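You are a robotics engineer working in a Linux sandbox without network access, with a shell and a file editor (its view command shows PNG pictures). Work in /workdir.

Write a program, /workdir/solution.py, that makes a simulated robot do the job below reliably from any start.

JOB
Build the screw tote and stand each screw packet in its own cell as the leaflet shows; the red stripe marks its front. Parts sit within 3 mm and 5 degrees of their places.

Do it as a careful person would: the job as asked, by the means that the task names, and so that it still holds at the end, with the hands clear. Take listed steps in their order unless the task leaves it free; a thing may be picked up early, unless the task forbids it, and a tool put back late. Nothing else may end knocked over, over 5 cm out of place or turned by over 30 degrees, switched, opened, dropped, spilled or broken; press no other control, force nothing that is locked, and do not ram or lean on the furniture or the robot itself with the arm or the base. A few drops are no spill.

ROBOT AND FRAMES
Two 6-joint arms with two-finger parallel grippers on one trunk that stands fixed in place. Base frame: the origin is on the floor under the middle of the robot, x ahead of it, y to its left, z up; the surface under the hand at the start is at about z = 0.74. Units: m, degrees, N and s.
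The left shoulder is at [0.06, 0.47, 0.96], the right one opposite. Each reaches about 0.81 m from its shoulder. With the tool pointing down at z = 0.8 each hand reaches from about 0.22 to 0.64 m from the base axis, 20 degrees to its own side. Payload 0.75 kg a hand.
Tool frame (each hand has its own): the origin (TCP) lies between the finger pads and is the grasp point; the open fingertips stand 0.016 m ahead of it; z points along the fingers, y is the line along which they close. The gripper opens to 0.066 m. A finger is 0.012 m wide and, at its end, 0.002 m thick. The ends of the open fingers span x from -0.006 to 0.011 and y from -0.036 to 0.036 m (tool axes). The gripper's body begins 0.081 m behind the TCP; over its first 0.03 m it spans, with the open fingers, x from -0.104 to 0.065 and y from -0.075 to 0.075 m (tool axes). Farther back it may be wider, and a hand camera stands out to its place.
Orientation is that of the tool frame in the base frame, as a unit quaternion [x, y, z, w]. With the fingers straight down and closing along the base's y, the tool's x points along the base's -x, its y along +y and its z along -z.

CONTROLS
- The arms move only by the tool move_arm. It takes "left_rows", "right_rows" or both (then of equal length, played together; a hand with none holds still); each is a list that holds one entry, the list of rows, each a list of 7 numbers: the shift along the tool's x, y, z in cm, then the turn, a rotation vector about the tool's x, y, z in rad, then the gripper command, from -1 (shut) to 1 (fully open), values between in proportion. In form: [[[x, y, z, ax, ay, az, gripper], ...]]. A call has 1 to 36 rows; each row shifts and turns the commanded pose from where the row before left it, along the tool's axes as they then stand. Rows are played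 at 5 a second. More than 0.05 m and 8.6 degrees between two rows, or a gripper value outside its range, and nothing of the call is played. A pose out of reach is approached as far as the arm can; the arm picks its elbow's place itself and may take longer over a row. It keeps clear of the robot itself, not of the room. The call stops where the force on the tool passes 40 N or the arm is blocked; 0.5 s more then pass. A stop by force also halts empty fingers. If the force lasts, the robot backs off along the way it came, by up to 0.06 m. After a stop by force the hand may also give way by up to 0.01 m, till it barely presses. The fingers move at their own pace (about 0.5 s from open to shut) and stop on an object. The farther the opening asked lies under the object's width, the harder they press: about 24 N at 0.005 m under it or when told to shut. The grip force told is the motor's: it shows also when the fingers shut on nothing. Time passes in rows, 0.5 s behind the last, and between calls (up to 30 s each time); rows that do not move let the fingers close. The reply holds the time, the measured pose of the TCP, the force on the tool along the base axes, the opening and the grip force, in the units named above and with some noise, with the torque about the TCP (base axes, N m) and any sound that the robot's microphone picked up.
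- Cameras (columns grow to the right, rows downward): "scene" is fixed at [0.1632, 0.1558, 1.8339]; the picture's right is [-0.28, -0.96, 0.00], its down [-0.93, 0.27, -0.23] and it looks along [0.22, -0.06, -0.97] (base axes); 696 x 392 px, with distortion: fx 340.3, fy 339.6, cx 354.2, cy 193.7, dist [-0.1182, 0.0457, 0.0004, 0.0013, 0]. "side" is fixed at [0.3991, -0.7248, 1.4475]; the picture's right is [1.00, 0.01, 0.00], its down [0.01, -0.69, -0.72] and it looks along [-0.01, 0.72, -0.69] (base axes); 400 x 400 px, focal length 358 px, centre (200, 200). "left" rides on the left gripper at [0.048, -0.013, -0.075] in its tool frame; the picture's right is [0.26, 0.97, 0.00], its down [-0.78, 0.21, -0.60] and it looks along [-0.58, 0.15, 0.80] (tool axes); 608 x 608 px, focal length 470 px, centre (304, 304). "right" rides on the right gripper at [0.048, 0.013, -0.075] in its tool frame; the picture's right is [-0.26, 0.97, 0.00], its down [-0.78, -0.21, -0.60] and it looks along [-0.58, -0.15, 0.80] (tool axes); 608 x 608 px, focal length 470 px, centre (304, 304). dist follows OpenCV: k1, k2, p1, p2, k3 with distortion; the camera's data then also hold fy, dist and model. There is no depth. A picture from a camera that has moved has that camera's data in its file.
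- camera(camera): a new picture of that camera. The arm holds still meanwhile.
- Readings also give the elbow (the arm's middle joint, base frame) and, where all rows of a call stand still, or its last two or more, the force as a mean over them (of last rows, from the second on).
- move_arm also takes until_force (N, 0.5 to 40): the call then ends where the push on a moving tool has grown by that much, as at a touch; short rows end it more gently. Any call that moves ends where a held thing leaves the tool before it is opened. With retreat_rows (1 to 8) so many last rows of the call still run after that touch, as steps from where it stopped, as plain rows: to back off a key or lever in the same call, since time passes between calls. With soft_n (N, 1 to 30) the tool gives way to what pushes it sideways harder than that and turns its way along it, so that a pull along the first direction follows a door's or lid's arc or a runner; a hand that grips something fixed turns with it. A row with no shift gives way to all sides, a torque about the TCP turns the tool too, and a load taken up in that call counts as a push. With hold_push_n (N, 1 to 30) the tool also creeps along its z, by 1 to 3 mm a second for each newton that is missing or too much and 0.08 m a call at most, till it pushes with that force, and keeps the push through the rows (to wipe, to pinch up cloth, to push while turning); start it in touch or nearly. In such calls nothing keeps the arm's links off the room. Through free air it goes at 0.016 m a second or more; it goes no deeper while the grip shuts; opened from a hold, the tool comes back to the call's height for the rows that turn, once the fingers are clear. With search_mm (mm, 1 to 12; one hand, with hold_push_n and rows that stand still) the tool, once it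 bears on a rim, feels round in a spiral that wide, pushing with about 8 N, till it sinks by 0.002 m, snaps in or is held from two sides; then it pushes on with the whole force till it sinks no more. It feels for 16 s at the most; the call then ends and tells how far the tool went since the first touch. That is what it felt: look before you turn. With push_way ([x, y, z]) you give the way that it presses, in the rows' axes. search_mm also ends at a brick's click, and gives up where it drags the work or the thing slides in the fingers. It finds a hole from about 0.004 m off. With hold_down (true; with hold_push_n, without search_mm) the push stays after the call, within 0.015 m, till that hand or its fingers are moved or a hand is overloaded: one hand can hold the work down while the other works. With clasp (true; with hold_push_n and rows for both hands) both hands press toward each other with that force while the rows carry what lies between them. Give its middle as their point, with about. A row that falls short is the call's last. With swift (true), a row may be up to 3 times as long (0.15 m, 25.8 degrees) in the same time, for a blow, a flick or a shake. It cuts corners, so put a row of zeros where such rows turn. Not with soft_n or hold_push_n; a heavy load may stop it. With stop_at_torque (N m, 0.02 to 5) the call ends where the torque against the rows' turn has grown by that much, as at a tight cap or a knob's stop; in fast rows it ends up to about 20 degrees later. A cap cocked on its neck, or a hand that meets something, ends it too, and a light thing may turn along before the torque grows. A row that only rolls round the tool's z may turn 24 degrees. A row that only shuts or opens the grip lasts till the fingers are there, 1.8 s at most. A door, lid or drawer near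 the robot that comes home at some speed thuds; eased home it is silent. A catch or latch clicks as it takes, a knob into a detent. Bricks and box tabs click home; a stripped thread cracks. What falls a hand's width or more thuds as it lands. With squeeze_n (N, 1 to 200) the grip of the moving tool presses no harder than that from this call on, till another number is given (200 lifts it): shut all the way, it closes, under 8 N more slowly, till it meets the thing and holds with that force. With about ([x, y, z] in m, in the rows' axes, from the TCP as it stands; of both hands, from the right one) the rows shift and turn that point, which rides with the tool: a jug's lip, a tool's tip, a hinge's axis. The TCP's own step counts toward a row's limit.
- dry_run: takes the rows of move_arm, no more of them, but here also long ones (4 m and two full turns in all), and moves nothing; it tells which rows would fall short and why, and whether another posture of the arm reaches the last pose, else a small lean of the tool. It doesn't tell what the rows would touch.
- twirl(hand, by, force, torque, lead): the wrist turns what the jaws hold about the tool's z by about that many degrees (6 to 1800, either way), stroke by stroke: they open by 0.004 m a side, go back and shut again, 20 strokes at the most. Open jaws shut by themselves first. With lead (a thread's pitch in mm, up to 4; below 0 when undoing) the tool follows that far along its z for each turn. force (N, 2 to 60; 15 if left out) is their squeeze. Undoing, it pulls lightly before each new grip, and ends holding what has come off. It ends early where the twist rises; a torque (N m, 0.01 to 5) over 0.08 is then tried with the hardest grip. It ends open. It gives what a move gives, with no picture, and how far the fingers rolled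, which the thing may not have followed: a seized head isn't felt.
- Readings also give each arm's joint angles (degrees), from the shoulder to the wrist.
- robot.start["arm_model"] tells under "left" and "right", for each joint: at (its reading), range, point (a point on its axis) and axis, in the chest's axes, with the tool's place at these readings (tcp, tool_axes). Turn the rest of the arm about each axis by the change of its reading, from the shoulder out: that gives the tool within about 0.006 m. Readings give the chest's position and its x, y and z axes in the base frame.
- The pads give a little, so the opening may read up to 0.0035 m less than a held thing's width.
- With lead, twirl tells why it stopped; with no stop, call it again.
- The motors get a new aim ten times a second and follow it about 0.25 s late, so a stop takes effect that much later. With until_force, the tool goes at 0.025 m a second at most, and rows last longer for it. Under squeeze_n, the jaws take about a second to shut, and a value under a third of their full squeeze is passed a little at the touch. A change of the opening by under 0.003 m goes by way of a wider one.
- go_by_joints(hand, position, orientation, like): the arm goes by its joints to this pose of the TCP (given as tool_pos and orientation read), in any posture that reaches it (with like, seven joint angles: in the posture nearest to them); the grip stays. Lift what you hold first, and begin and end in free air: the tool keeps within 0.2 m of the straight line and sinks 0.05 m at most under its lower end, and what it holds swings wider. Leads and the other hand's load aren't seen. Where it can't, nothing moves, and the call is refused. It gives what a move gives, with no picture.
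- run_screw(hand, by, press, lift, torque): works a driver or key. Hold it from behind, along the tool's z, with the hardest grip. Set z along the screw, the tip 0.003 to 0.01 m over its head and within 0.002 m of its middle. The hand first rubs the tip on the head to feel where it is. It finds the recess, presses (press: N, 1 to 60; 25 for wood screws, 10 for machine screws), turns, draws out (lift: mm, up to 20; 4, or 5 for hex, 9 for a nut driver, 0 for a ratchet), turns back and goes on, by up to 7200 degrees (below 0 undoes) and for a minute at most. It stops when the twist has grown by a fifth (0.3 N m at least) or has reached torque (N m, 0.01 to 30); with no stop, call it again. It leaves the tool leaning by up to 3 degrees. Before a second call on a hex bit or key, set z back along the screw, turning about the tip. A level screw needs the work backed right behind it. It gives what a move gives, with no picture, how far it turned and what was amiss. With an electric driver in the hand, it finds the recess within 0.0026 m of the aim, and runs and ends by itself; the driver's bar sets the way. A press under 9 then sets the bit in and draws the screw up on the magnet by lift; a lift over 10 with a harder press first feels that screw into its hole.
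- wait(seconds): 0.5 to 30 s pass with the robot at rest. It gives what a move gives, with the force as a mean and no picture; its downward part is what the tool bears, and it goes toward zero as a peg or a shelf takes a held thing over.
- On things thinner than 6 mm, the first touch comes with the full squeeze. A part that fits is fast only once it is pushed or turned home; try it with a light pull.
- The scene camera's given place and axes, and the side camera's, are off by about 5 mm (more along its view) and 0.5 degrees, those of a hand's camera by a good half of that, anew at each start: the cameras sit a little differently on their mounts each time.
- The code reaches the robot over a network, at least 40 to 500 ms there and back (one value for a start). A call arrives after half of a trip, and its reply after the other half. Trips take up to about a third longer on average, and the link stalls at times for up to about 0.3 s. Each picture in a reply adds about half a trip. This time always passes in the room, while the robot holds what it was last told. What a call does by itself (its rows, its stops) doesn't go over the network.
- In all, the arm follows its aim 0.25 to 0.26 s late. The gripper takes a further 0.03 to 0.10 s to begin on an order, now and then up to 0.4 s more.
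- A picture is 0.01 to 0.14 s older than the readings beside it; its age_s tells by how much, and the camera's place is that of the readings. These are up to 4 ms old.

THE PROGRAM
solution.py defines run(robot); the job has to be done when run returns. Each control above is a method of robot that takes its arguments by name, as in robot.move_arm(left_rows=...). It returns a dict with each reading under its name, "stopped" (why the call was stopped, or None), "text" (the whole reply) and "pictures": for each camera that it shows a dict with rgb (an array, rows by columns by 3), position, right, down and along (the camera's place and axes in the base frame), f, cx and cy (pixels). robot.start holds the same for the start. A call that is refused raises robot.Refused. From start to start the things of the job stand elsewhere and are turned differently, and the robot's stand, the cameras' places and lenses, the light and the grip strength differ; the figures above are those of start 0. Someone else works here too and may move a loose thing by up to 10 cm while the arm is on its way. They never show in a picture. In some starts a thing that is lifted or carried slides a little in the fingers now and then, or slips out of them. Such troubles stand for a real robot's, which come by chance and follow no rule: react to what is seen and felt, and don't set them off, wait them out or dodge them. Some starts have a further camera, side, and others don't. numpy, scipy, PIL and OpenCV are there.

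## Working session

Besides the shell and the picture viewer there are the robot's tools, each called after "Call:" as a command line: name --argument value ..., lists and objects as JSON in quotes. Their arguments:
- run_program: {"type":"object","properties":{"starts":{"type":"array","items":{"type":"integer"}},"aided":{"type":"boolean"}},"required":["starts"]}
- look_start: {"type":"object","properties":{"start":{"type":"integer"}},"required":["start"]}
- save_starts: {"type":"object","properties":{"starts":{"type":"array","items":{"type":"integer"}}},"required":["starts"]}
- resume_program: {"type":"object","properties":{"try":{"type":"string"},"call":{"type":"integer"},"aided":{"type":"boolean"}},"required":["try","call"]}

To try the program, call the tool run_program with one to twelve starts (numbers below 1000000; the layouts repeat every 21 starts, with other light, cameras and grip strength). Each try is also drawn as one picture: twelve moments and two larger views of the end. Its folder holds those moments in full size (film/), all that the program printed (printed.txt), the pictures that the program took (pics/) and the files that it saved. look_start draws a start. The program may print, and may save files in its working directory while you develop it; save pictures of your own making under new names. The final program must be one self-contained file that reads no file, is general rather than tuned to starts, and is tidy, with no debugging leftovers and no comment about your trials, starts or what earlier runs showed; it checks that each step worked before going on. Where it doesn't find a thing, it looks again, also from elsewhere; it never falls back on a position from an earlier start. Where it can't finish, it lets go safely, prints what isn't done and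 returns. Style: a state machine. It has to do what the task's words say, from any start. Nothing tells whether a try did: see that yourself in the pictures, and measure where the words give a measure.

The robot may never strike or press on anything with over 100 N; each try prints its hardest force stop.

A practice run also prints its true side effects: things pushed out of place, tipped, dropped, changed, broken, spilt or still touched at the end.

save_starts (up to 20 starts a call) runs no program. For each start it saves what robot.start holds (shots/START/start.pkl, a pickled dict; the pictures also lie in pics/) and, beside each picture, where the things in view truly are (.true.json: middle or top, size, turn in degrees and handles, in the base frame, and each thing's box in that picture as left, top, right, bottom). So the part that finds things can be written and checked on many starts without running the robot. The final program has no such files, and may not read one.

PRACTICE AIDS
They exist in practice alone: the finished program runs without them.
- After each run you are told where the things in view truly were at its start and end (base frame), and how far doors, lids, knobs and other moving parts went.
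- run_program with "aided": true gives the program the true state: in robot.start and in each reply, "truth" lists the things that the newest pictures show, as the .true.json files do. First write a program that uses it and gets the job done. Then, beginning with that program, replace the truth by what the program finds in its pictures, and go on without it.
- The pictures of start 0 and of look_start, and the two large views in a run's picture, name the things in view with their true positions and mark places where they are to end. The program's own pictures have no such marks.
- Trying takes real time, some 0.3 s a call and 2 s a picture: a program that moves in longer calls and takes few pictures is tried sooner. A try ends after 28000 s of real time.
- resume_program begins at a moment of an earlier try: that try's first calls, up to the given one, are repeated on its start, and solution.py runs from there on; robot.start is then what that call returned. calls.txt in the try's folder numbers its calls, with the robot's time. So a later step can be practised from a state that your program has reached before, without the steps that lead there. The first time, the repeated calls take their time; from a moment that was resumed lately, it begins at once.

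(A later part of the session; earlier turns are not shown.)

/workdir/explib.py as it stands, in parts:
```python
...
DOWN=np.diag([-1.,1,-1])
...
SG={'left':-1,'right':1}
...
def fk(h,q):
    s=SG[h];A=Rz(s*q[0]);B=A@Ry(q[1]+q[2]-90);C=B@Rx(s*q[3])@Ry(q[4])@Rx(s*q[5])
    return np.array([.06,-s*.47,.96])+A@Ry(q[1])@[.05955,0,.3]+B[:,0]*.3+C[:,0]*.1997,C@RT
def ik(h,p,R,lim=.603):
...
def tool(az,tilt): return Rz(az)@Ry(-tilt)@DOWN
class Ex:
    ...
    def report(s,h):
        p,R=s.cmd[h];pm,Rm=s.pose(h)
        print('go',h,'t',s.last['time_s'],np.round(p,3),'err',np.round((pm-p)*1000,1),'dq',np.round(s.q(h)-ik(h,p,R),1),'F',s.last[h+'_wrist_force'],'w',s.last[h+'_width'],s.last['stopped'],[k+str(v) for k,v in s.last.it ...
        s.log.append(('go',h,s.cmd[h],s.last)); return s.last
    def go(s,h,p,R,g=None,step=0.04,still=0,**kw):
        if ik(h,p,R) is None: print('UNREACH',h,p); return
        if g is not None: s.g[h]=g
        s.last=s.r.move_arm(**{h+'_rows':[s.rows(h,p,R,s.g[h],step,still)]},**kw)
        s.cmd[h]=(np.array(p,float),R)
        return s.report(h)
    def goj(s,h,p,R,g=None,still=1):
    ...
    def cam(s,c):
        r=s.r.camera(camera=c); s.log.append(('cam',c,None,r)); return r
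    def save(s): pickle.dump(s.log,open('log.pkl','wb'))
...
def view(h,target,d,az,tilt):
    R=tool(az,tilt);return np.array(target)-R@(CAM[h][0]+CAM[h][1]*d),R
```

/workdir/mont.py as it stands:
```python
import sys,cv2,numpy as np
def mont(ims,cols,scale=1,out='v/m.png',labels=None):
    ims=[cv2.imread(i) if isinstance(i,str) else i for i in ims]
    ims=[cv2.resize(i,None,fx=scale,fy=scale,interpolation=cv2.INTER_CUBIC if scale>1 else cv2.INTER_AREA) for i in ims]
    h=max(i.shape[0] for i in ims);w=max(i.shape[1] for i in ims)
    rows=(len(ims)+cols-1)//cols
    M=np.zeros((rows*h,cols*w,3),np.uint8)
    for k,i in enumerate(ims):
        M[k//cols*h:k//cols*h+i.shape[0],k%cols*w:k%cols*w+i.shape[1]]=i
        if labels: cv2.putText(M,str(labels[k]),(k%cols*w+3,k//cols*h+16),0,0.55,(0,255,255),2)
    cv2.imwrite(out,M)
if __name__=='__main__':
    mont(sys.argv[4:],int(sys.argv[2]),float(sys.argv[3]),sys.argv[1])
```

Call:
run_program --starts '[9]' --aided true

```text
start 9: the program ran to its end; ended at 57 s after 39 calls; force stops 0; side effects: none; picture: runs/005_start9/film.png
truly, at the start (base frame, m): tote floor middle [0.549, 0.023, 0.749], turned -88.0 degrees; grooved corner post middle [0.498, 0.232, 0.778], turned 147.0 degrees; grooved corner post middle [0.354, 0.144, 0.778], turned 145.0 degrees; grooved corner post middle [0.675, -0.165, 0.778], turned -136.0 degrees; grooved corner post middle [0.394, 0.225, 0.778], turned -11.0 degrees; long side board middle [0.369, 0.356, 0.77], turned -90.0 degrees; short end board middle [0.449, 0.356, 0.77], turned -90.0 degrees; notched divider middle [0.529, 0.356, 0.774], turned -90.0 degrees; cap rail middle [0.307, 0.128, 0.748], turned 93.0 degrees; long side board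 middle [0.409, 0.356, 0.77], turned -90.0 degrees; short end board middle [0.489, 0.356, 0.77], turned -90.0 degrees; notched divider middle [0.569, 0.356, 0.774], turned -90.0 degrees; cap rail middle [0.375, -0.188, 0.748], turned 2.0 degrees; handle board middle [0.609, 0.356, 0.806], turned -90.0 degrees; red screw packet middle [0.485, -0.274, 0.773], turned 81.0 degrees; yellow screw packet middle [0.568, -0.194, 0.773], turned 125.0 degrees
truly, at the end (base frame, m): tote floor middle [0.562, 0.101, 0.749], turned -96.0 degrees; grooved corner post middle [0.499, 0.244, 0.778], turned 174.0 degrees; grooved corner post middle [0.354, 0.144, 0.778], turned 145.0 degrees; grooved corner post middle [0.675, -0.165, 0.778], turned -136.0 degrees; grooved corner post middle [0.394, 0.225, 0.778], turned -11.0 degrees; long side board middle [0.384, 0.355, 0.77], turned -90.0 degrees; short end board middle [0.464, 0.356, 0.77], turned -90.0 degrees; notched divider middle [0.544, 0.356, 0.774], turned -90.0 degrees; cap rail middle [0.307, 0.128, 0.748], turned 93.0 degrees; long side board middle [0.424, 0.356, 0.77], turned -90.0 degrees; short end board middle [0.504, 0.356, 0.77], turned -90.0 degrees; notched divider middle [0.584, 0.357, 0.774], turned -90.0 degrees; cap rail middle [0.375, -0.188, 0.748], turned 2.0 degrees; handle board middle [0.624, 0.357, 0.806], turned -90.0 degrees; red screw packet middle [0.485, -0.274, 0.773], turned 81.0 degrees; yellow screw packet middle [0.568, -0.194, 0.773], turned 125.0 degrees
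```

```bash
cd /workdir; cut -c1-140 runs/005*/out.txt | grep '0.76[24]'; python3 mont.py v/m.png 4 0.6 $(ls runs/005*/pics/*.png | grep -v 000_)
```

```text
go left t 6.5 [0.3   0.356 0.764] err [ 3.5 -3.4  5.6] dq [-0.  -1.2 -0.1  0.9  0.  -0.8] F [1.4, -0.6, 3.9] w 0.0 None []
go left t 9.1 [0.33  0.356 0.764] err [-0.4 -3.7  3.5] dq [ 0.4 -0.9  0.5  1.  -0.5 -0.6] F [-4.4, 1.0, 2.0] w 0.0 None []
go left t 10.5 [0.345 0.356 0.764] err [-0.5 -3.8  3.1] dq [ 0.4 -0.9  0.6  1.  -0.6 -0.7] F [-3.8, 1.8, 1.3] w 0.0 None []
go left t 11.8 [0.355 0.356 0.764] err [-2.4 -4.2  3. ] dq [ 0.5 -0.8  0.6  1.1 -0.3 -0.6] F [-8.0, 1.2, 4.9] w 0.0 None []
go left t 13.2 [0.365 0.356 0.764] err [-2.6 -4.5  3.2] dq [ 0.6 -0.8  0.6  1.1 -0.3 -0.6] F [-7.8, 0.8, 3.8] w 0.0 None []
go left t 14.9 [0.3   0.356 0.764] err [ 0.  -2.1 -4.1] dq [ 0.1  1.1 -0.5  1.  -0.1 -0.9] F [2.9, -1.2, -5.0] w 0.0 None []
go right t 24.5 [ 0.35  -0.05   0.762] err [3.7 1.8 7.3] dq [-0.  -0.6 -0.6 -0.6  0.8  0.2] F [1.5, 0.5, 1.2] w 0.0 None []
go right t 26.7 [ 0.37  -0.05   0.762] err [-1.1  0.1  2.8] dq [ 0.3 -0.5  0.4 -0.8  0.1  0.6] F [-4.6, -6.6, 1.4] w 0.0 None []
go right t 28.3 [ 0.385 -0.05   0.762] err [-1.7  0.8  3.8] dq [ 0.4 -0.6  0.3 -0.7  0.1  0.7] F [-4.7, -5.7, 2.1] w 0.0 None []
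go right t 29.7 [ 0.395 -0.05   0.762] err [-1.   0.9  4.5] dq [ 0.3 -0.6  0.3 -0.7  0.2  0.6] F [-5.4, -6.3, 2.8] w 0.0 None []
go right t 31.1 [ 0.405 -0.05   0.762] err [-1.3  0.6  4.4] dq [ 0.3 -0.6  0.3 -0.6  0.3  0.5] F [-5.0, -5.3, 2.6] w 0.0 None []
go right t 32.3 [ 0.415 -0.05   0.762] err [-0.8  0.3  4. ] dq [ 0.2 -0.6  0.4 -0.6  0.1  0.5] F [-4.8, -5.0, 2.9] w 0.0 None []
go right t 38.8 [ 0.5   -0.13   0.762] err [1.  2.5 9.2] dq [ 0.1 -1.  -0.1  0.1  0.5 -0.1] F [1.7, 1.5, 1.7] w 0.0 None []
go right t 41.0 [ 0.5   -0.11   0.762] err [ 0.2 -1.7  3.8] dq [-0.1 -0.7  0.5 -0.   0.1  0. ] F [-4.2, -4.3, 2.1] w 0.0 None []
go right t 42.4 [ 0.5   -0.095  0.762] err [ 3.1 -6.8  3.1] dq [-0.6 -0.6  0.6 -0.2  0.3 -0. ] F [-5.8, -9.6, 2.5] w 0.0 None []
go right t 43.8 [ 0.5   -0.08   0.762] err [ 3.6 -7.3  2.8] dq [-0.7 -0.6  0.6 -0.3  0.3 -0.1] F [-6.7, -10.2, 3.5] w 0.0 None []
go right t 45.1 [ 0.5   -0.065  0.762] err [ 3.5 -6.5  2.8] dq [-0.6 -0.5  0.5 -0.4  0.3  0.1] F [-6.8, -9.6, 3.7] w 0.0 None []
go right t 46.5 [ 0.5   -0.05   0.762] err [ 4.1 -6.4  2.5] dq [-0.6 -0.5  0.4 -0.4  0.3 -0.1] F [-7.5, -9.1, 3.8] w 0.0 None []
go right t 47.8 [ 0.5   -0.035  0.762] err [ 4.3 -6.7  2.5] dq [-0.7 -0.4  0.4 -0.4  0.5 -0. ] F [-7.4, -11.7, 3.1] w 0.0 None []
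go right t 49.2 [ 0.5   -0.02   0.762] err [ 4.7 -6.6  2.3] dq [-0.6 -0.4  0.4 -0.5  0.3 -0.1] F [-7.4, -11.2, 3.4] w 0.0 None []
```

View /workdir/v/m.png

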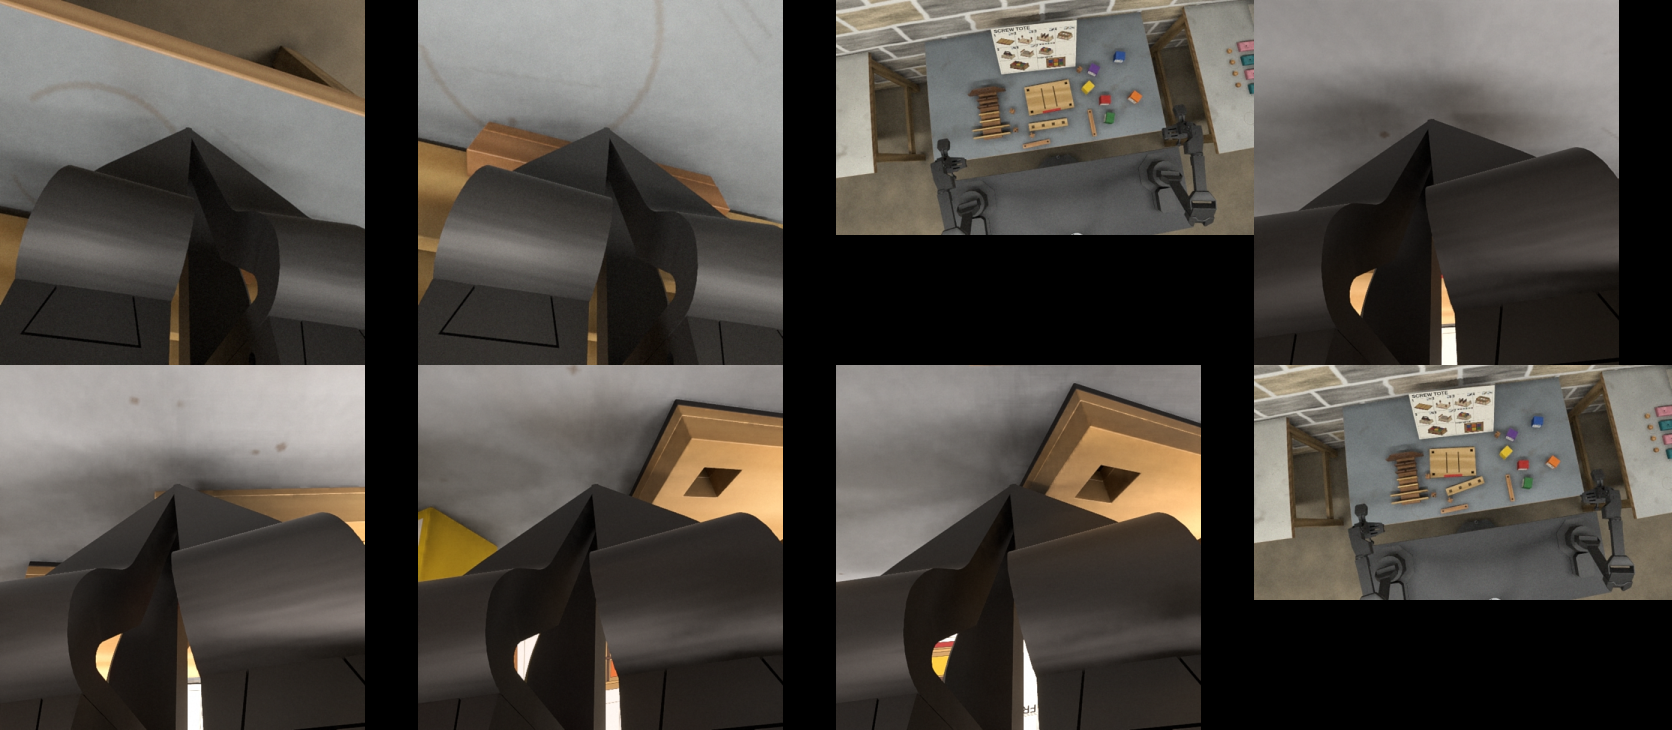

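```bash
cd /workdir
cat >> explib.py <<'E'
CAL0={'left':([-1.06,.59,-.27,1.91,2.02,-4.6],[-1.65,.79,-.71]),'right':([-.4,.79,.0,-.1,1.3,.04],[.29,3.29,-3.82])}
def tq(h,p,R):
    q=ik(h,p,R);return None if q is None else q-np.array(OFF[h])
OFF={'left':[-1.06,.5,-.27,1.9,1.9,-4.6],'right':[-.4,.68,-.55,-.1,1.3,.04]}
def band(q):
    t=np.clip(q[1]/45,-.3,1.2);c=np.array([0,-.05+1.0*t,.1,0,0,0]);w=np.array([.15,.92+.38*t,.42,.22,.27,.13]);return c,w
def line(e,h,p,R,g=None,step=.01,still=0):
    if g is not None:e.g[h]=g
    q=e.q(h);p0,R0=fk(h,q+OFF[h]);rv=Rot.from_matrix(R0.T@R).as_rotvec();n=max(1,math.ceil(np.linalg.norm(p-p0)/step),math.ceil(np.linalg.norm(rv)/.1));P=[e.cmd[h]];q0=q
    for i in range(1,n+1):
        q1=tq(h,p0+(p-p0)*i/n,R0@Rot.from_rotvec(rv*i/n).as_matrix());c,w=band(q1);qc=q1-c+w*np.clip((q1-q)/.05,-1,1);P.append(fk(h,qc));dq=q1-q;q=q1
    rows=[[*map(float,a[1].T@(b[0]-a[0])*100),*map(float,Rot.from_matrix(a[1].T@b[1]).as_rotvec()),e.g[h]] for a,b in zip(P,P[1:])]+[[0,0,0,0,0,0,e.g[h]]]*still
    e.last=e.r.move_arm(**{h+'_rows':[rows]});e.cmd[h]=P[-1];e.report(h);print('   line err',np.round((fk(h,e.q(h)+OFF[h])[0]-p)*1000,1),np.round(e.q(h)-q,2),np.sign(dq),e.last[h+'_grip_force'])
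def jump(e,h,p,R,g=None):
    q=tq(h,p,R)
    if q is None or abs(q[5])>173 or q[4]>124: print('SKIP',p,q);return False
    e.goj(h,*fk(h,q),g);return True
def sync(e,h,p,R):
    e.last=e.r.go_by_joints(hand=h,position=list(p),orientation=Rot.from_matrix(R).as_quat().tolist());e.cmd[h]=(np.array(p),R);e.report(h)
E
cat explib.py > solution.py; cat >> solution.py <<'E'
import builtins
def print(*a): builtins.print(*a,file=open('out.txt','a'))
def run(robot):
    e=Ex(robot);A=np.array
    for h in SG: sync(e,h,[.3,-.2*SG[h],1.0],DOWN)
    # fingers against the table
    jump(e,'left',[.42,.62,.84],DOWN);jump(e,'right',[.5,-.42,.95],DOWN);jump(e,'right',[.52,-.44,.8],DOWN)
    for g in(1,.6,.25,-.33,-.8,-1):
        for h in SG: e.go(h,*e.cmd[h],g,still=3);e.cam(h)
    jump(e,'right',[.45,-.42,.95],DOWN,1);jump(e,'left',[.35,.55,.95],DOWN,1)
    # post
    c=[.297,.346,.775]
    for az,t,d in((-105,35,.135),(-110,0,.15),(-130,-30,.16),(-30,-20,.16),(60,0,.15),(80,30,.135)):
        p,R=view('left',c,d,az,t)
        if jump(e,'left',[p[0],p[1],.9],R): line(e,'left',p,R,step=.03,still=1);e.cam('left');line(e,'left',A([p[0],p[1],.9]),R,step=.03)
    # rail
    for az,t,d in((-90,10,.135),(-20,-25,.14)):
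        p,R=view('left',[.264,.27,.752],d,az,t)
        if az==-90: p,R=view('left',[.264,.16,.752],d,80,t)
        if jump(e,'left',[p[0],p[1],.9],R): line(e,'left',p,R,step=.03,still=1);e.cam('left');line(e,'left',A([p[0],p[1],.9]),R,step=.03)
    # rack from its side
    for c,d,t in(([.40,.36,.77],.22,20),([.53,.42,.78],.24,20)):
        p,R=view('left',c,d,-75,t)
        if jump(e,'left',[p[0],p[1],.93],R): line(e,'left',p,R,step=.03,still=1);e.cam('left');line(e,'left',A([p[0],p[1],.93]),R,step=.03)
    for c,z in(([.449,.343],.788),([.519,.381],.797),([.590,.418],.860)):
        R=tool(-62,0);p=A([*c,z])+(R[:,0]*.018 if z==.797 else 0)
        jump(e,'left',p+[0,0,.07],R,-.1);line(e,'left',p+[0,0,.03],R);e.cam('left');line(e,'left',p,R);e.go('left',*e.cmd['left'],-1,still=3);e.cam('left')
        line(e,'left',p+[0,0,.03],R,step=.005);line(e,'left',p+[0,0,.13],R,step=.02)
        P=A([.36,.05,.97 if z<.85 else 1.0]);jump(e,'left',P,tool(0,0));e.cam('left')
        for az,t in((90,50),(60,35)):
            jump(e,'right',*view('right',[.36,.05,.95],.17 if z<.85 else .24,az+10,t));e.cam('right')
        jump(e,'right',[.35,-.25,1.0],tool(80,30))
        if z>.85:
            for az in(0,-90,-45):
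                jump(e,'left',[.36,.12,.97],tool(az,0));jump(e,'right',*view('right',[.36,.12,1.05],.36,100,52));e.cam('right')
            e.save();return
        jump(e,'left',p+[0,0,.13],R);line(e,'left',p+[0,0,.03],R,step=.02);line(e,'left',p+[0,0,.02],R);line(e,'left',p,R,step=.004);e.go('left',*e.cmd['left'],-.1,still=3);line(e,'left',p+[0,0,.13],R,step=.02)
        e.save()
E
```

```text
(no output)
```

Call:
run_program --starts '[0]' --aided true

```text
start 0: the program crashed; ended at 85 s after 55 calls; force stops 1, the hardest at 42 N; side effects: none; picture: runs/006_start0/film.png
truly, at the start (base frame, m): tote floor middle [0.514, 0.067, 0.749], turned -91.0 degrees; grooved corner post middle [0.297, 0.346, 0.778], turned -127.0 degrees; grooved corner post middle [0.374, -0.128, 0.778], turned -45.0 degrees; grooved corner post middle [0.506, -0.138, 0.778], turned -160.0 degrees; grooved corner post middle [0.446, -0.192, 0.778], turned -165.0 degrees; long side board middle [0.378, 0.306, 0.77], turned -62.0 degrees; short end board middle [0.449, 0.343, 0.77], turned -62.0 degrees; notched divider middle [0.519, 0.381, 0.774], turned -62.0 degrees; cap rail middle [0.264, 0.212, 0.748], turned -92.0 degrees; long side board middle [0.413, 0.324, 0.77], turned -62.0 degrees; short end board middle [0.484, 0.362, 0.77], turned -62.0 degrees; notched divider middle [0.555, 0.399, 0.774], turned -62.0 degrees; cap rail middle [0.28, -0.015, 0.748], turned -99.0 degrees; handle board middle [0.59, 0.418, 0.806], turned -62.0 degrees; red screw packet middle [0.603, -0.125, 0.773], turned -74.0 degrees; yellow screw packet middle [0.409, -0.382, 0.773], turned 177.0 degrees
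truly, at the end (base frame, m): tote floor middle [0.514, 0.067, 0.749], turned -91.0 degrees; grooved corner post middle [0.297, 0.346, 0.778], turned -127.0 degrees; grooved corner post middle [0.374, -0.128, 0.778], turned -45.0 degrees; grooved corner post middle [0.506, -0.138, 0.778], turned -160.0 degrees; grooved corner post middle [0.446, -0.192, 0.778], turned -165.0 degrees; long side board middle [0.38, 0.303, 0.77], turned -62.0 degrees; short end board middle [0.449, 0.343, 0.77], turned -62.0 degrees; notched divider middle [0.52, 0.38, 0.774], turned -62.0 degrees; cap rail middle [0.264, 0.212, 0.748], turned -92.0 degrees; long side board middle [0.414, 0.324, 0.77], turned -62.0 degrees; short end board middle [0.485, 0.362, 0.77], turned -62.0 degrees; notched divider middle [0.555, 0.399, 0.774], turned -62.0 degrees; cap rail middle [0.28, -0.015, 0.748], turned -99.0 degrees; handle board middle [0.591, 0.418, 0.806], turned -62.0 degrees; red screw packet middle [0.603, -0.125, 0.773], turned -74.0 degrees; yellow screw packet middle [0.409, -0.382, 0.773], turned 177.0 degrees
Traceback (most recent call last):
  File "solution.py", line 100, in run
    if jump(e,'left',[p[0],p[1],.9],R): line(e,'left',p,R,step=.03,still=1);e.cam('left');line(e,'left',A([p[0],p[1],.9]),R,step=.03)
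                                                                                          ~~~~^^^^^^^^^^^^^^^^^^^^^^^^^^^^^^^^^^^^^^^
  File "solution.py", line 79, in line
    e.last=e.r.move_arm(**{h+'_rows':[rows]});e.cmd[h]=P[-1];e.report(h);print('   line err',np.round((fk(h,e.q(h)+OFF[h])[0]-p)*1000,1),np.round(e.q(h)-q,2),np.sign(dq),e.last[h+'_grip_force'])
           ~~~~~~~~~~~~^^^^^^^^^^^^^^^^^^^^^^
Refused: row 1 steps farther than a row can; nothing moved
```

```bash
cd /workdir; head -4 runs/006*/out.txt; grep -v '^go' runs/006*/out.txt | tail -42; grep -v 'None \[\]' runs/006*/out.txt | grep '^go'; ls runs/006*/pics/*.png | xargs -n1 basename | tr '\n' ' '
```

```text
go left t 1.6 [0.3 0.2 1. ] err [  0.4  -1.1 -12.6] dq [ 0.   2.  -0.1  0.   0.1  0.1] F [4.5, -6.2, 0.7] w 0.0659 None []
go right t 3.3 [ 0.3 -0.2  1. ] err [  0.4   0.9 -11.4] dq [ 0.1  2.  -0.2 -0.2  0.3  0.1] F [4.9, 5.5, 1.5] w 0.0659 None []
go left t 7.0 [0.426 0.62  0.842] err [-1.3 -0.9 -1.5] dq [-0.   0.2  0.   0.1  0.3 -0.2] F [2.5, -0.3, 1.0] w 0.0659 None []
go right t 9.7 [ 0.502 -0.416  0.953] err [-4.2  0.4 -6.8] dq [ 0.2  0.3  0.9 -0.1 -0.   0.4] F [-5.0, -0.3, 0.3] w 0.0659 None []
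   line err [-2.4  0.2 11.5] [-0.48 -2.41  0.55 -0.88  1.88 -1.2 ] [ 1.  1.  1.  1. -1. -1.] 0.1
   line err [-3.   2.2 17.1] [-0.88 -3.26 -0.34 -0.42  2.82 -1.3 ] [ 1. -1. -1. -1.  1.  1.] 0.0
   line err [-2.8  3.1 16.6] [-0.17 -4.65  1.15 -0.6   1.63 -0.91] [ 1.  1.  1. -1. -1.  1.] 0.1
   line err [-5.1  1.9 16.6] [ 0.03 -4.06  0.27 -0.1   2.12 -1.21] [ 1. -1. -1.  1.  1.  1.] 0.0
   line err [-1.2  5.4 16.7] [ 0.46 -4.3   1.36 -0.99  1.84 -0.72] [-1.  1.  1. -1. -1.  1.] 0.1
   line err [-3.7  4.6 17.2] [ 0.86 -4.44  0.94 -0.79  1.97 -0.98] [-1. -1. -1.  1.  1. -1.] 0.0
   line err [-1.9  4.4 16.1] [ 0.36 -4.15  1.11 -1.39  1.27  0.12] [-1.  1.  1.  1. -1.  1.] 0.0
   line err [-3.5  4.3 15. ] [ 0.26 -3.78  0.72 -0.89  1.29 -0.38] [-1. -1. -1.  1.  1.  1.] 0.0
   line err [-2.3  6.  17.1] [-0.01 -4.5   1.3  -1.5   1.73 -0.15] [-1.  1.  1.  1. -1. -1.] 0.0
   line err [-5.2  5.1 15.1] [ 0.59 -3.94  0.82 -1.3   1.65  0.05] [ 1. -1. -1.  1.  1.  1.] 0.0
   line err [ 0.5  4.  18.8] [ 0.59 -4.1   2.02 -1.92  0.87  0.73] [-1.  1. -1. -1. -1.  1.] 0.0
go left t 50.8 [0.297 0.392 0.778] err [ 1.1  0.9 14.9] dq [-0.5 -3.1  0.2 -1.1  2.1 -1.1] F [-1.7, 0.2, 5.4] w 0.0651 stopped in row 5 (left hand): the force on the tool passed its limit at 42 N (the readings are from after the stop); the commanded pose is now the measured one []
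000_left.png 000_right.png 000_scene.png 000_side.png 009_left.png 011_right.png 013_left.png 016_right.png 018_left.png 021_right.png 023_left.png 025_right.png 028_left.png 030_right.png 033_left.png 035_right.png 042_left.png 047_left.png 052_left.png 057_left.png 062_left.png 067_left.png 
```

```bash
cd /workdir; python3 - <<'E'
import cv2
from mont import mont
P='runs/006_start0/pics/'
mont([cv2.imread(P+n+'_left.png')[::-1,::-1][130:520,160:460] for n in('042','047','052','057','062','067')],3,1.9)
s=open('solution.py').read()
a=s.index('    # fingers against');b=s.index('    # rail')
open('solution.py','w').write(s[:a]+"    jump(e,'right',[.35,-.3,1.],DOWN,1)\n"+s[b:].replace('step=.03','step=.02'))
E
```

```text
(no output)
```

View /workdir/v/m.png

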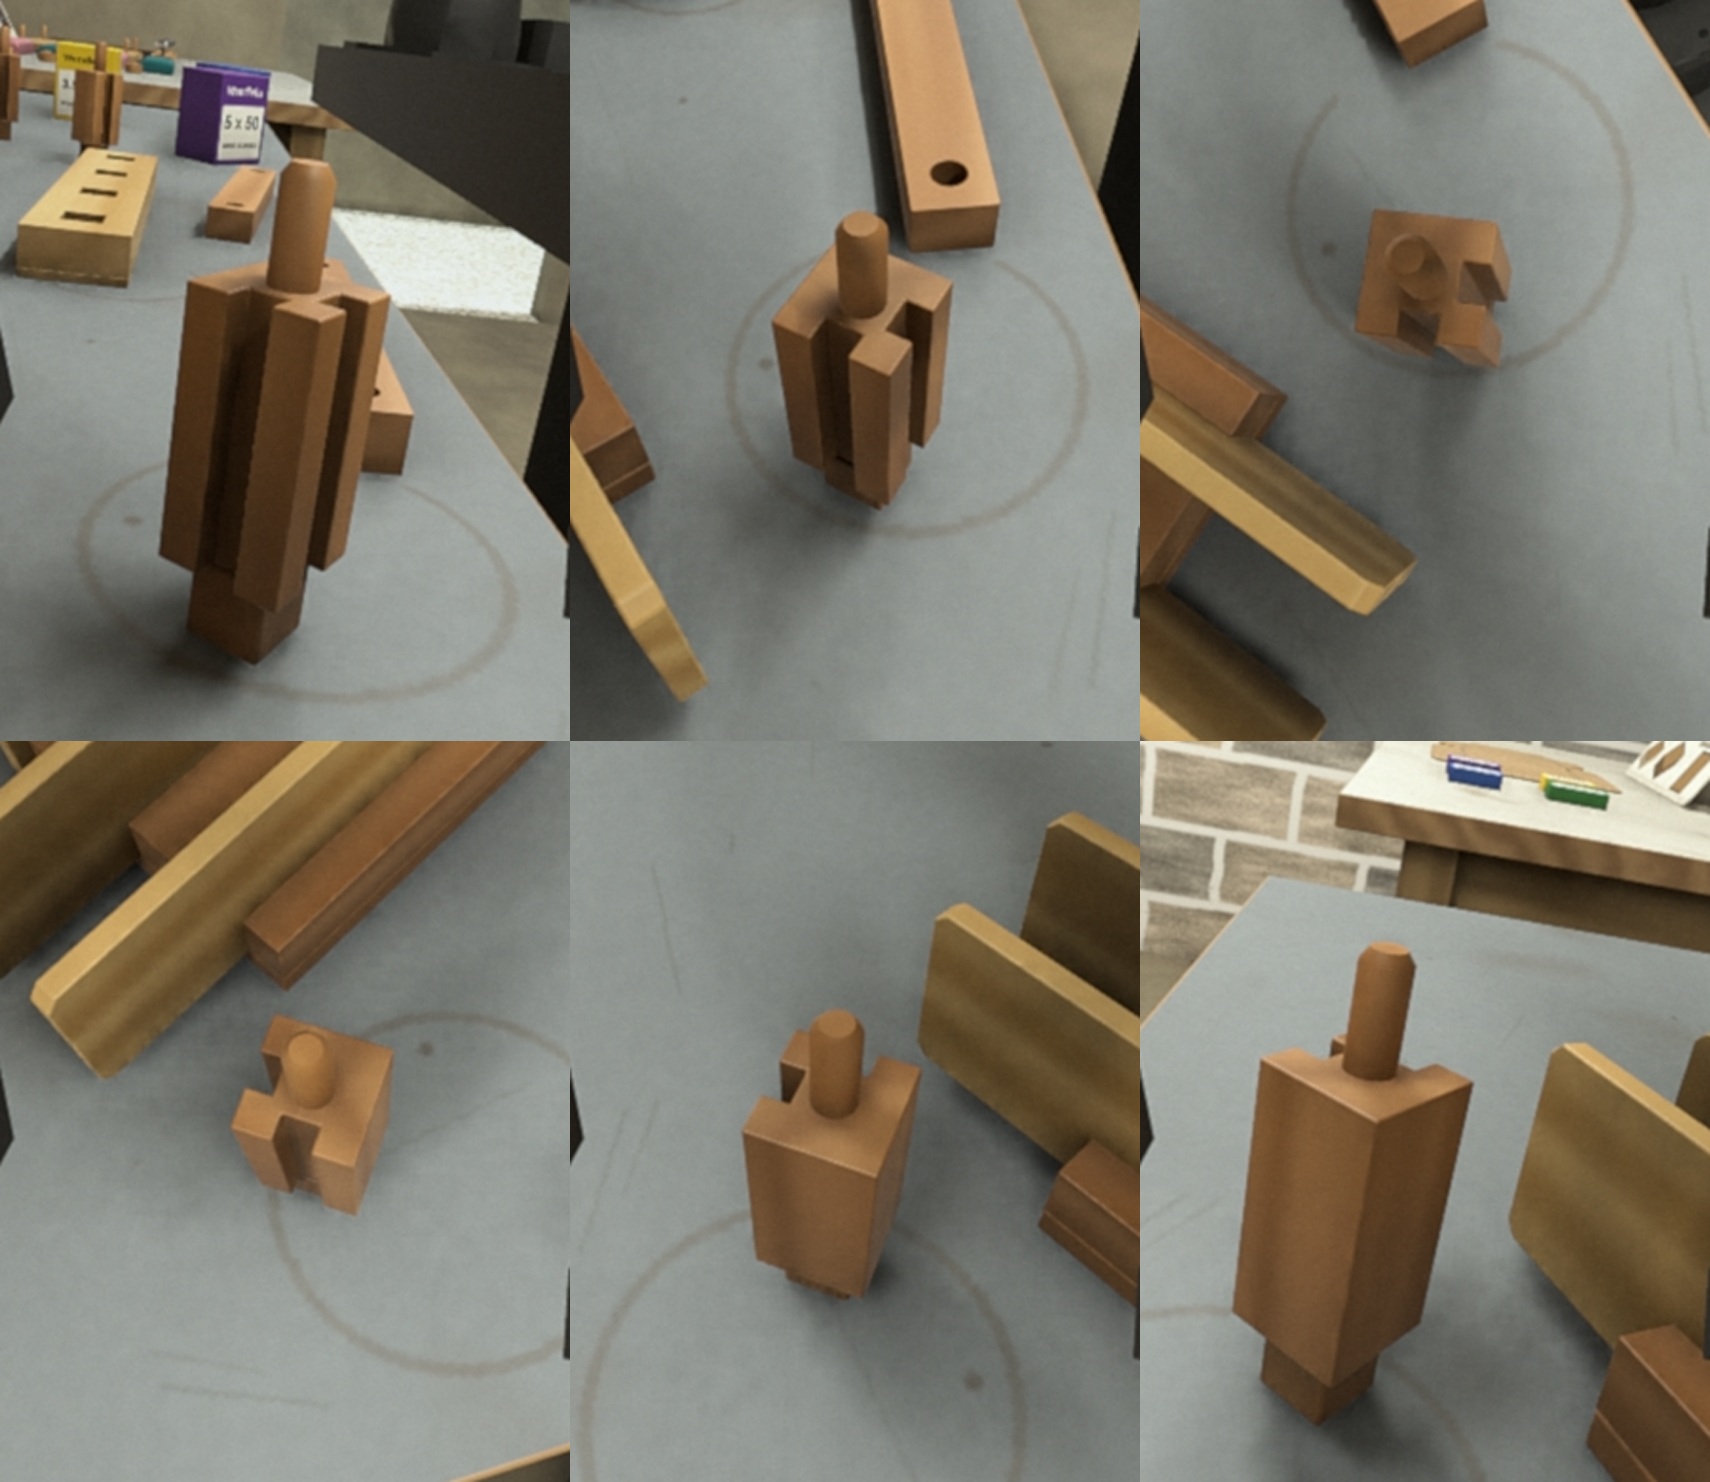

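Call:
run_program --starts '[0]' --aided true

```text
start 0: the program ran to its end; ended at 147 s after 85 calls; force stops 0; side effects: tt handle is still touched; picture: runs/007_start0/film.png
truly, at the start (base frame, m): tote floor middle [0.514, 0.067, 0.749], turned -91.0 degrees; grooved corner post middle [0.297, 0.346, 0.778], turned -127.0 degrees; grooved corner post middle [0.374, -0.128, 0.778], turned -45.0 degrees; grooved corner post middle [0.506, -0.138, 0.778], turned -160.0 degrees; grooved corner post middle [0.446, -0.192, 0.778], turned -165.0 degrees; long side board middle [0.378, 0.306, 0.77], turned -62.0 degrees; short end board middle [0.449, 0.343, 0.77], turned -62.0 degrees; notched divider middle [0.519, 0.381, 0.774], turned -62.0 degrees; cap rail middle [0.264, 0.212, 0.748], turned -92.0 degrees; long side board middle [0.413, 0.324, 0.77], turned -62.0 degrees; short end board middle [0.484, 0.362, 0.77], turned -62.0 degrees; notched divider middle [0.555, 0.399, 0.774], turned -62.0 degrees; cap rail middle [0.28, -0.015, 0.748], turned -99.0 degrees; handle board middle [0.59, 0.418, 0.806], turned -62.0 degrees; red screw packet middle [0.603, -0.125, 0.773], turned -74.0 degrees; yellow screw packet middle [0.409, -0.382, 0.773], turned 177.0 degrees
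truly, at the end (base frame, m): tote floor middle [0.514, 0.067, 0.749], turned -91.0 degrees; grooved corner post middle [0.297, 0.346, 0.778], turned -127.0 degrees; grooved corner post middle [0.374, -0.128, 0.778], turned -45.0 degrees; grooved corner post middle [0.506, -0.138, 0.778], turned -160.0 degrees; grooved corner post middle [0.446, -0.192, 0.778], turned -165.0 degrees; long side board middle [0.378, 0.306, 0.77], turned -62.0 degrees; short end board middle [0.448, 0.343, 0.77], turned -62.0 degrees; notched divider middle [0.519, 0.381, 0.774], turned -62.0 degrees; cap rail middle [0.264, 0.212, 0.748], turned -92.0 degrees; long side board middle [0.413, 0.324, 0.77], turned -62.0 degrees; short end board middle [0.483, 0.362, 0.77], turned -62.0 degrees; notched divider middle [0.554, 0.399, 0.774], turned -62.0 degrees; cap rail middle [0.28, -0.015, 0.748], turned -99.0 degrees; handle board middle [0.361, 0.128, 0.909], turned -45.0 degrees; red screw packet middle [0.603, -0.125, 0.773], turned -74.0 degrees; yellow screw packet middle [0.409, -0.382, 0.773], turned 177.0 degrees
```

```bash
cd /workdir; grep -v '^go' runs/007*/out.txt | tail -42; grep -v 'None \[\]' runs/007*/out.txt | grep '^go'; ls runs/007*/pics/*.png | xargs -n1 basename | tr '\n' ' '
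```

```text
   line err [-1.3  3.  -5.3] [-0.05  0.64  0.22  0.04 -0.11 -0.11] [ 1.  1.  1. -1. -1.  1.] 0.1
   line err [-0.9  1.5 -7. ] [-0.05  0.95  0.08  0.15  0.05 -0.35] [ 1. -1. -1.  1.  1. -1.] 0.1
   line err [-2.4  1.7 -2.9] [0.02 0.55 0.19 0.08 0.01 0.01] [-1.  1.  1.  1. -1. -1.] 0.1
   line err [-2.1  1.8 -4.1] [ 0.02  0.57  0.41 -0.02 -0.1  -0.45] [-1. -1. -1. -1.  1.  1.] 0.1
   line err [-3.5 -0.3 -4.6] [-0.05  0.75  0.25 -0.07  0.03 -0.02] [-1.  1.  1.  1. -1. -1.] 0.2
   line err [-2.1  0.2 -7. ] [ 0.05  1.22  0.14 -0.3   0.08 -0.35] [ 1. -1. -1. -1.  1.  1.] 0.1
   line err [-2.6 -0.2 -6.2] [-0.06  0.75  0.17 -0.08  0.02 -0.08] [-1.  1.  1.  1. -1. -1.] 0.1
   line err [-1.8  0.6 -8.8] [ 0.04  1.15  0.01 -0.47  0.15 -0.1 ] [ 1. -1. -1. -1.  1.  1.] 0.0
   line err [-2.7  1.2 -5.4] [-0.04  0.75  0.01  0.    0.26  0.02] [ 1.  1.  1. -1. -1.  1.] 0.1
   line err [-3.3  1.6 -5.7] [-0.04  0.79  0.01 -0.1   0.33  0.12] [ 1.  1.  1. -1. -1. -1.] 0.0
   line err [-3.2  0.9 -6.7] [ 0.06  1.05 -0.19 -0.1   0.56 -0.18] [-1. -1. -1.  1.  1. -1.] 23.6
   line err [-1.6  0.4 -8.6] [ 0.06  1.11  0.14 -0.1  -0.02  0.02] [-1. -1. -1.  1.  1.  1.] 23.5
   line err [-2.9  1.2 -6. ] [-0.04  0.95 -0.19 -0.    0.56  0.12] [-1.  1.  1.  1. -1. -1.] 24.4
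   line err [-2.6  1.2 -5.9] [-0.04  0.84 -0.02  0.    0.21  0.02] [ 1.  1.  1. -1. -1. -1.] 24.1
   line err [-4.2  0.9 -6.4] [ 0.06  0.89  0.01 -0.    0.43  0.12] [ 1.  1.  1. -1. -1. -1.] 24.2
   line err [-2.1  0.3 -8.3] [ 0.06  1.01  0.24  0.   -0.02  0.02] [-1. -1. -1.  1.  1. -1.] 0.0
   line err [-3.2  0.6 -6.5] [ 0.02  0.79  0.07 -0.1   0.27 -0.02] [-1.  1.  1.  1. -1. -1.] 0.2
   line err [-3.7  0.7 -7.2] [ 0.02  0.75  0.29 -0.1  -0.11  0.08] [-1.  1.  1.  1. -1.  1.] 0.0
   line err [-3.   0.9 -8.1] [ 0.02  0.99  0.07 -0.2   0.07 -0.12] [-1. -1. -1.  1.  1. -1.] 24.3
   line err [-2.2  0.5 -8. ] [ 0.02  0.85  0.25 -0.1   0.12  0.28] [-1. -1. -1.  1.  1.  1.] 24.1
   line err [-3.3  0.6 -6.2] [ 0.02  0.69  0.17 -0.1   0.17 -0.02] [-1.  1.  1.  1. -1. -1.] 23.9
   line err [-3.5  0.7 -5.9] [ 0.02  0.64  0.18 -0.1   0.2   0.08] [-1.  1.  1.  1. -1.  1.] 24.0
   line err [-4.   1.  -7.2] [ 0.02  0.75  0.29 -0.2  -0.01  0.18] [-1.  1.  1.  1. -1. -1.] 23.8
   line err [-1.8 -0.4 -8.5] [ 0.12  0.85  0.35 -0.1  -0.18 -0.02] [-1. -1. -1.  1.  1. -1.] 0.1
   line err [-2.4 -0.4 -7.9] [ 0.04  0.87 -0.04  0.1   0.39 -0.1 ] [-1.  1.  1. -1. -1.  1.] 0.0
   line err [-3.4  1.  -9.5] [ 0.04  0.74  0.53 -0.3  -0.14 -0.  ] [-1.  1.  1. -1. -1.  1.] 0.2
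   line err [-2.3  0.2 -9.9] [ 0.04  0.97  0.16 -0.1   0.09 -0.1 ] [ 1. -1. -1.  1.  1.  1.] 24.1
   line err [-0.9 -0.2 -8.6] [ 0.04  0.6   0.59  0.   -0.16 -0.2 ] [-1.  1. -1.  1.  1.  1.] 23.4
go right t 94.7 [ 0.32  -0.015  0.976] err [  6.3  -7.  -34.4] dq [ -3.4   4.2  -0.5   9.8   3.1 -15.6] F [4.7, 6.1, 0.5] w 0.0659 None ['right hand out of reach, approached as far as the arm canrow 5 (row 5: the arm would meet the other arm; short by 0.015 m and 6.0 degrees)']
000_left.png 000_right.png 000_scene.png 000_side.png 007_left.png 013_left.png 018_left.png 023_left.png 028_left.png 032_left.png 037_left.png 040_right.png 042_right.png 055_left.png 059_left.png 064_left.png 067_right.png 069_right.png 082_left.png 086_left.png 091_left.png 093_right.png 095_right.png 100_right.png 104_right.png 107_right.png 
```

```bash
cd /workdir
python3 - <<'E'
import cv2
from mont import mont
P='runs/007_start0/pics/'
N=('018_left','023_left','028_left','032_left','064_left','091_left','067_right','069_right','093_right','100_right','104_right','107_right')
mont([cv2.imread(P+n+'.png')[::-1,::-1].copy() for n in N],4,.78,labels=N)
E
```

```text
(no output)
```

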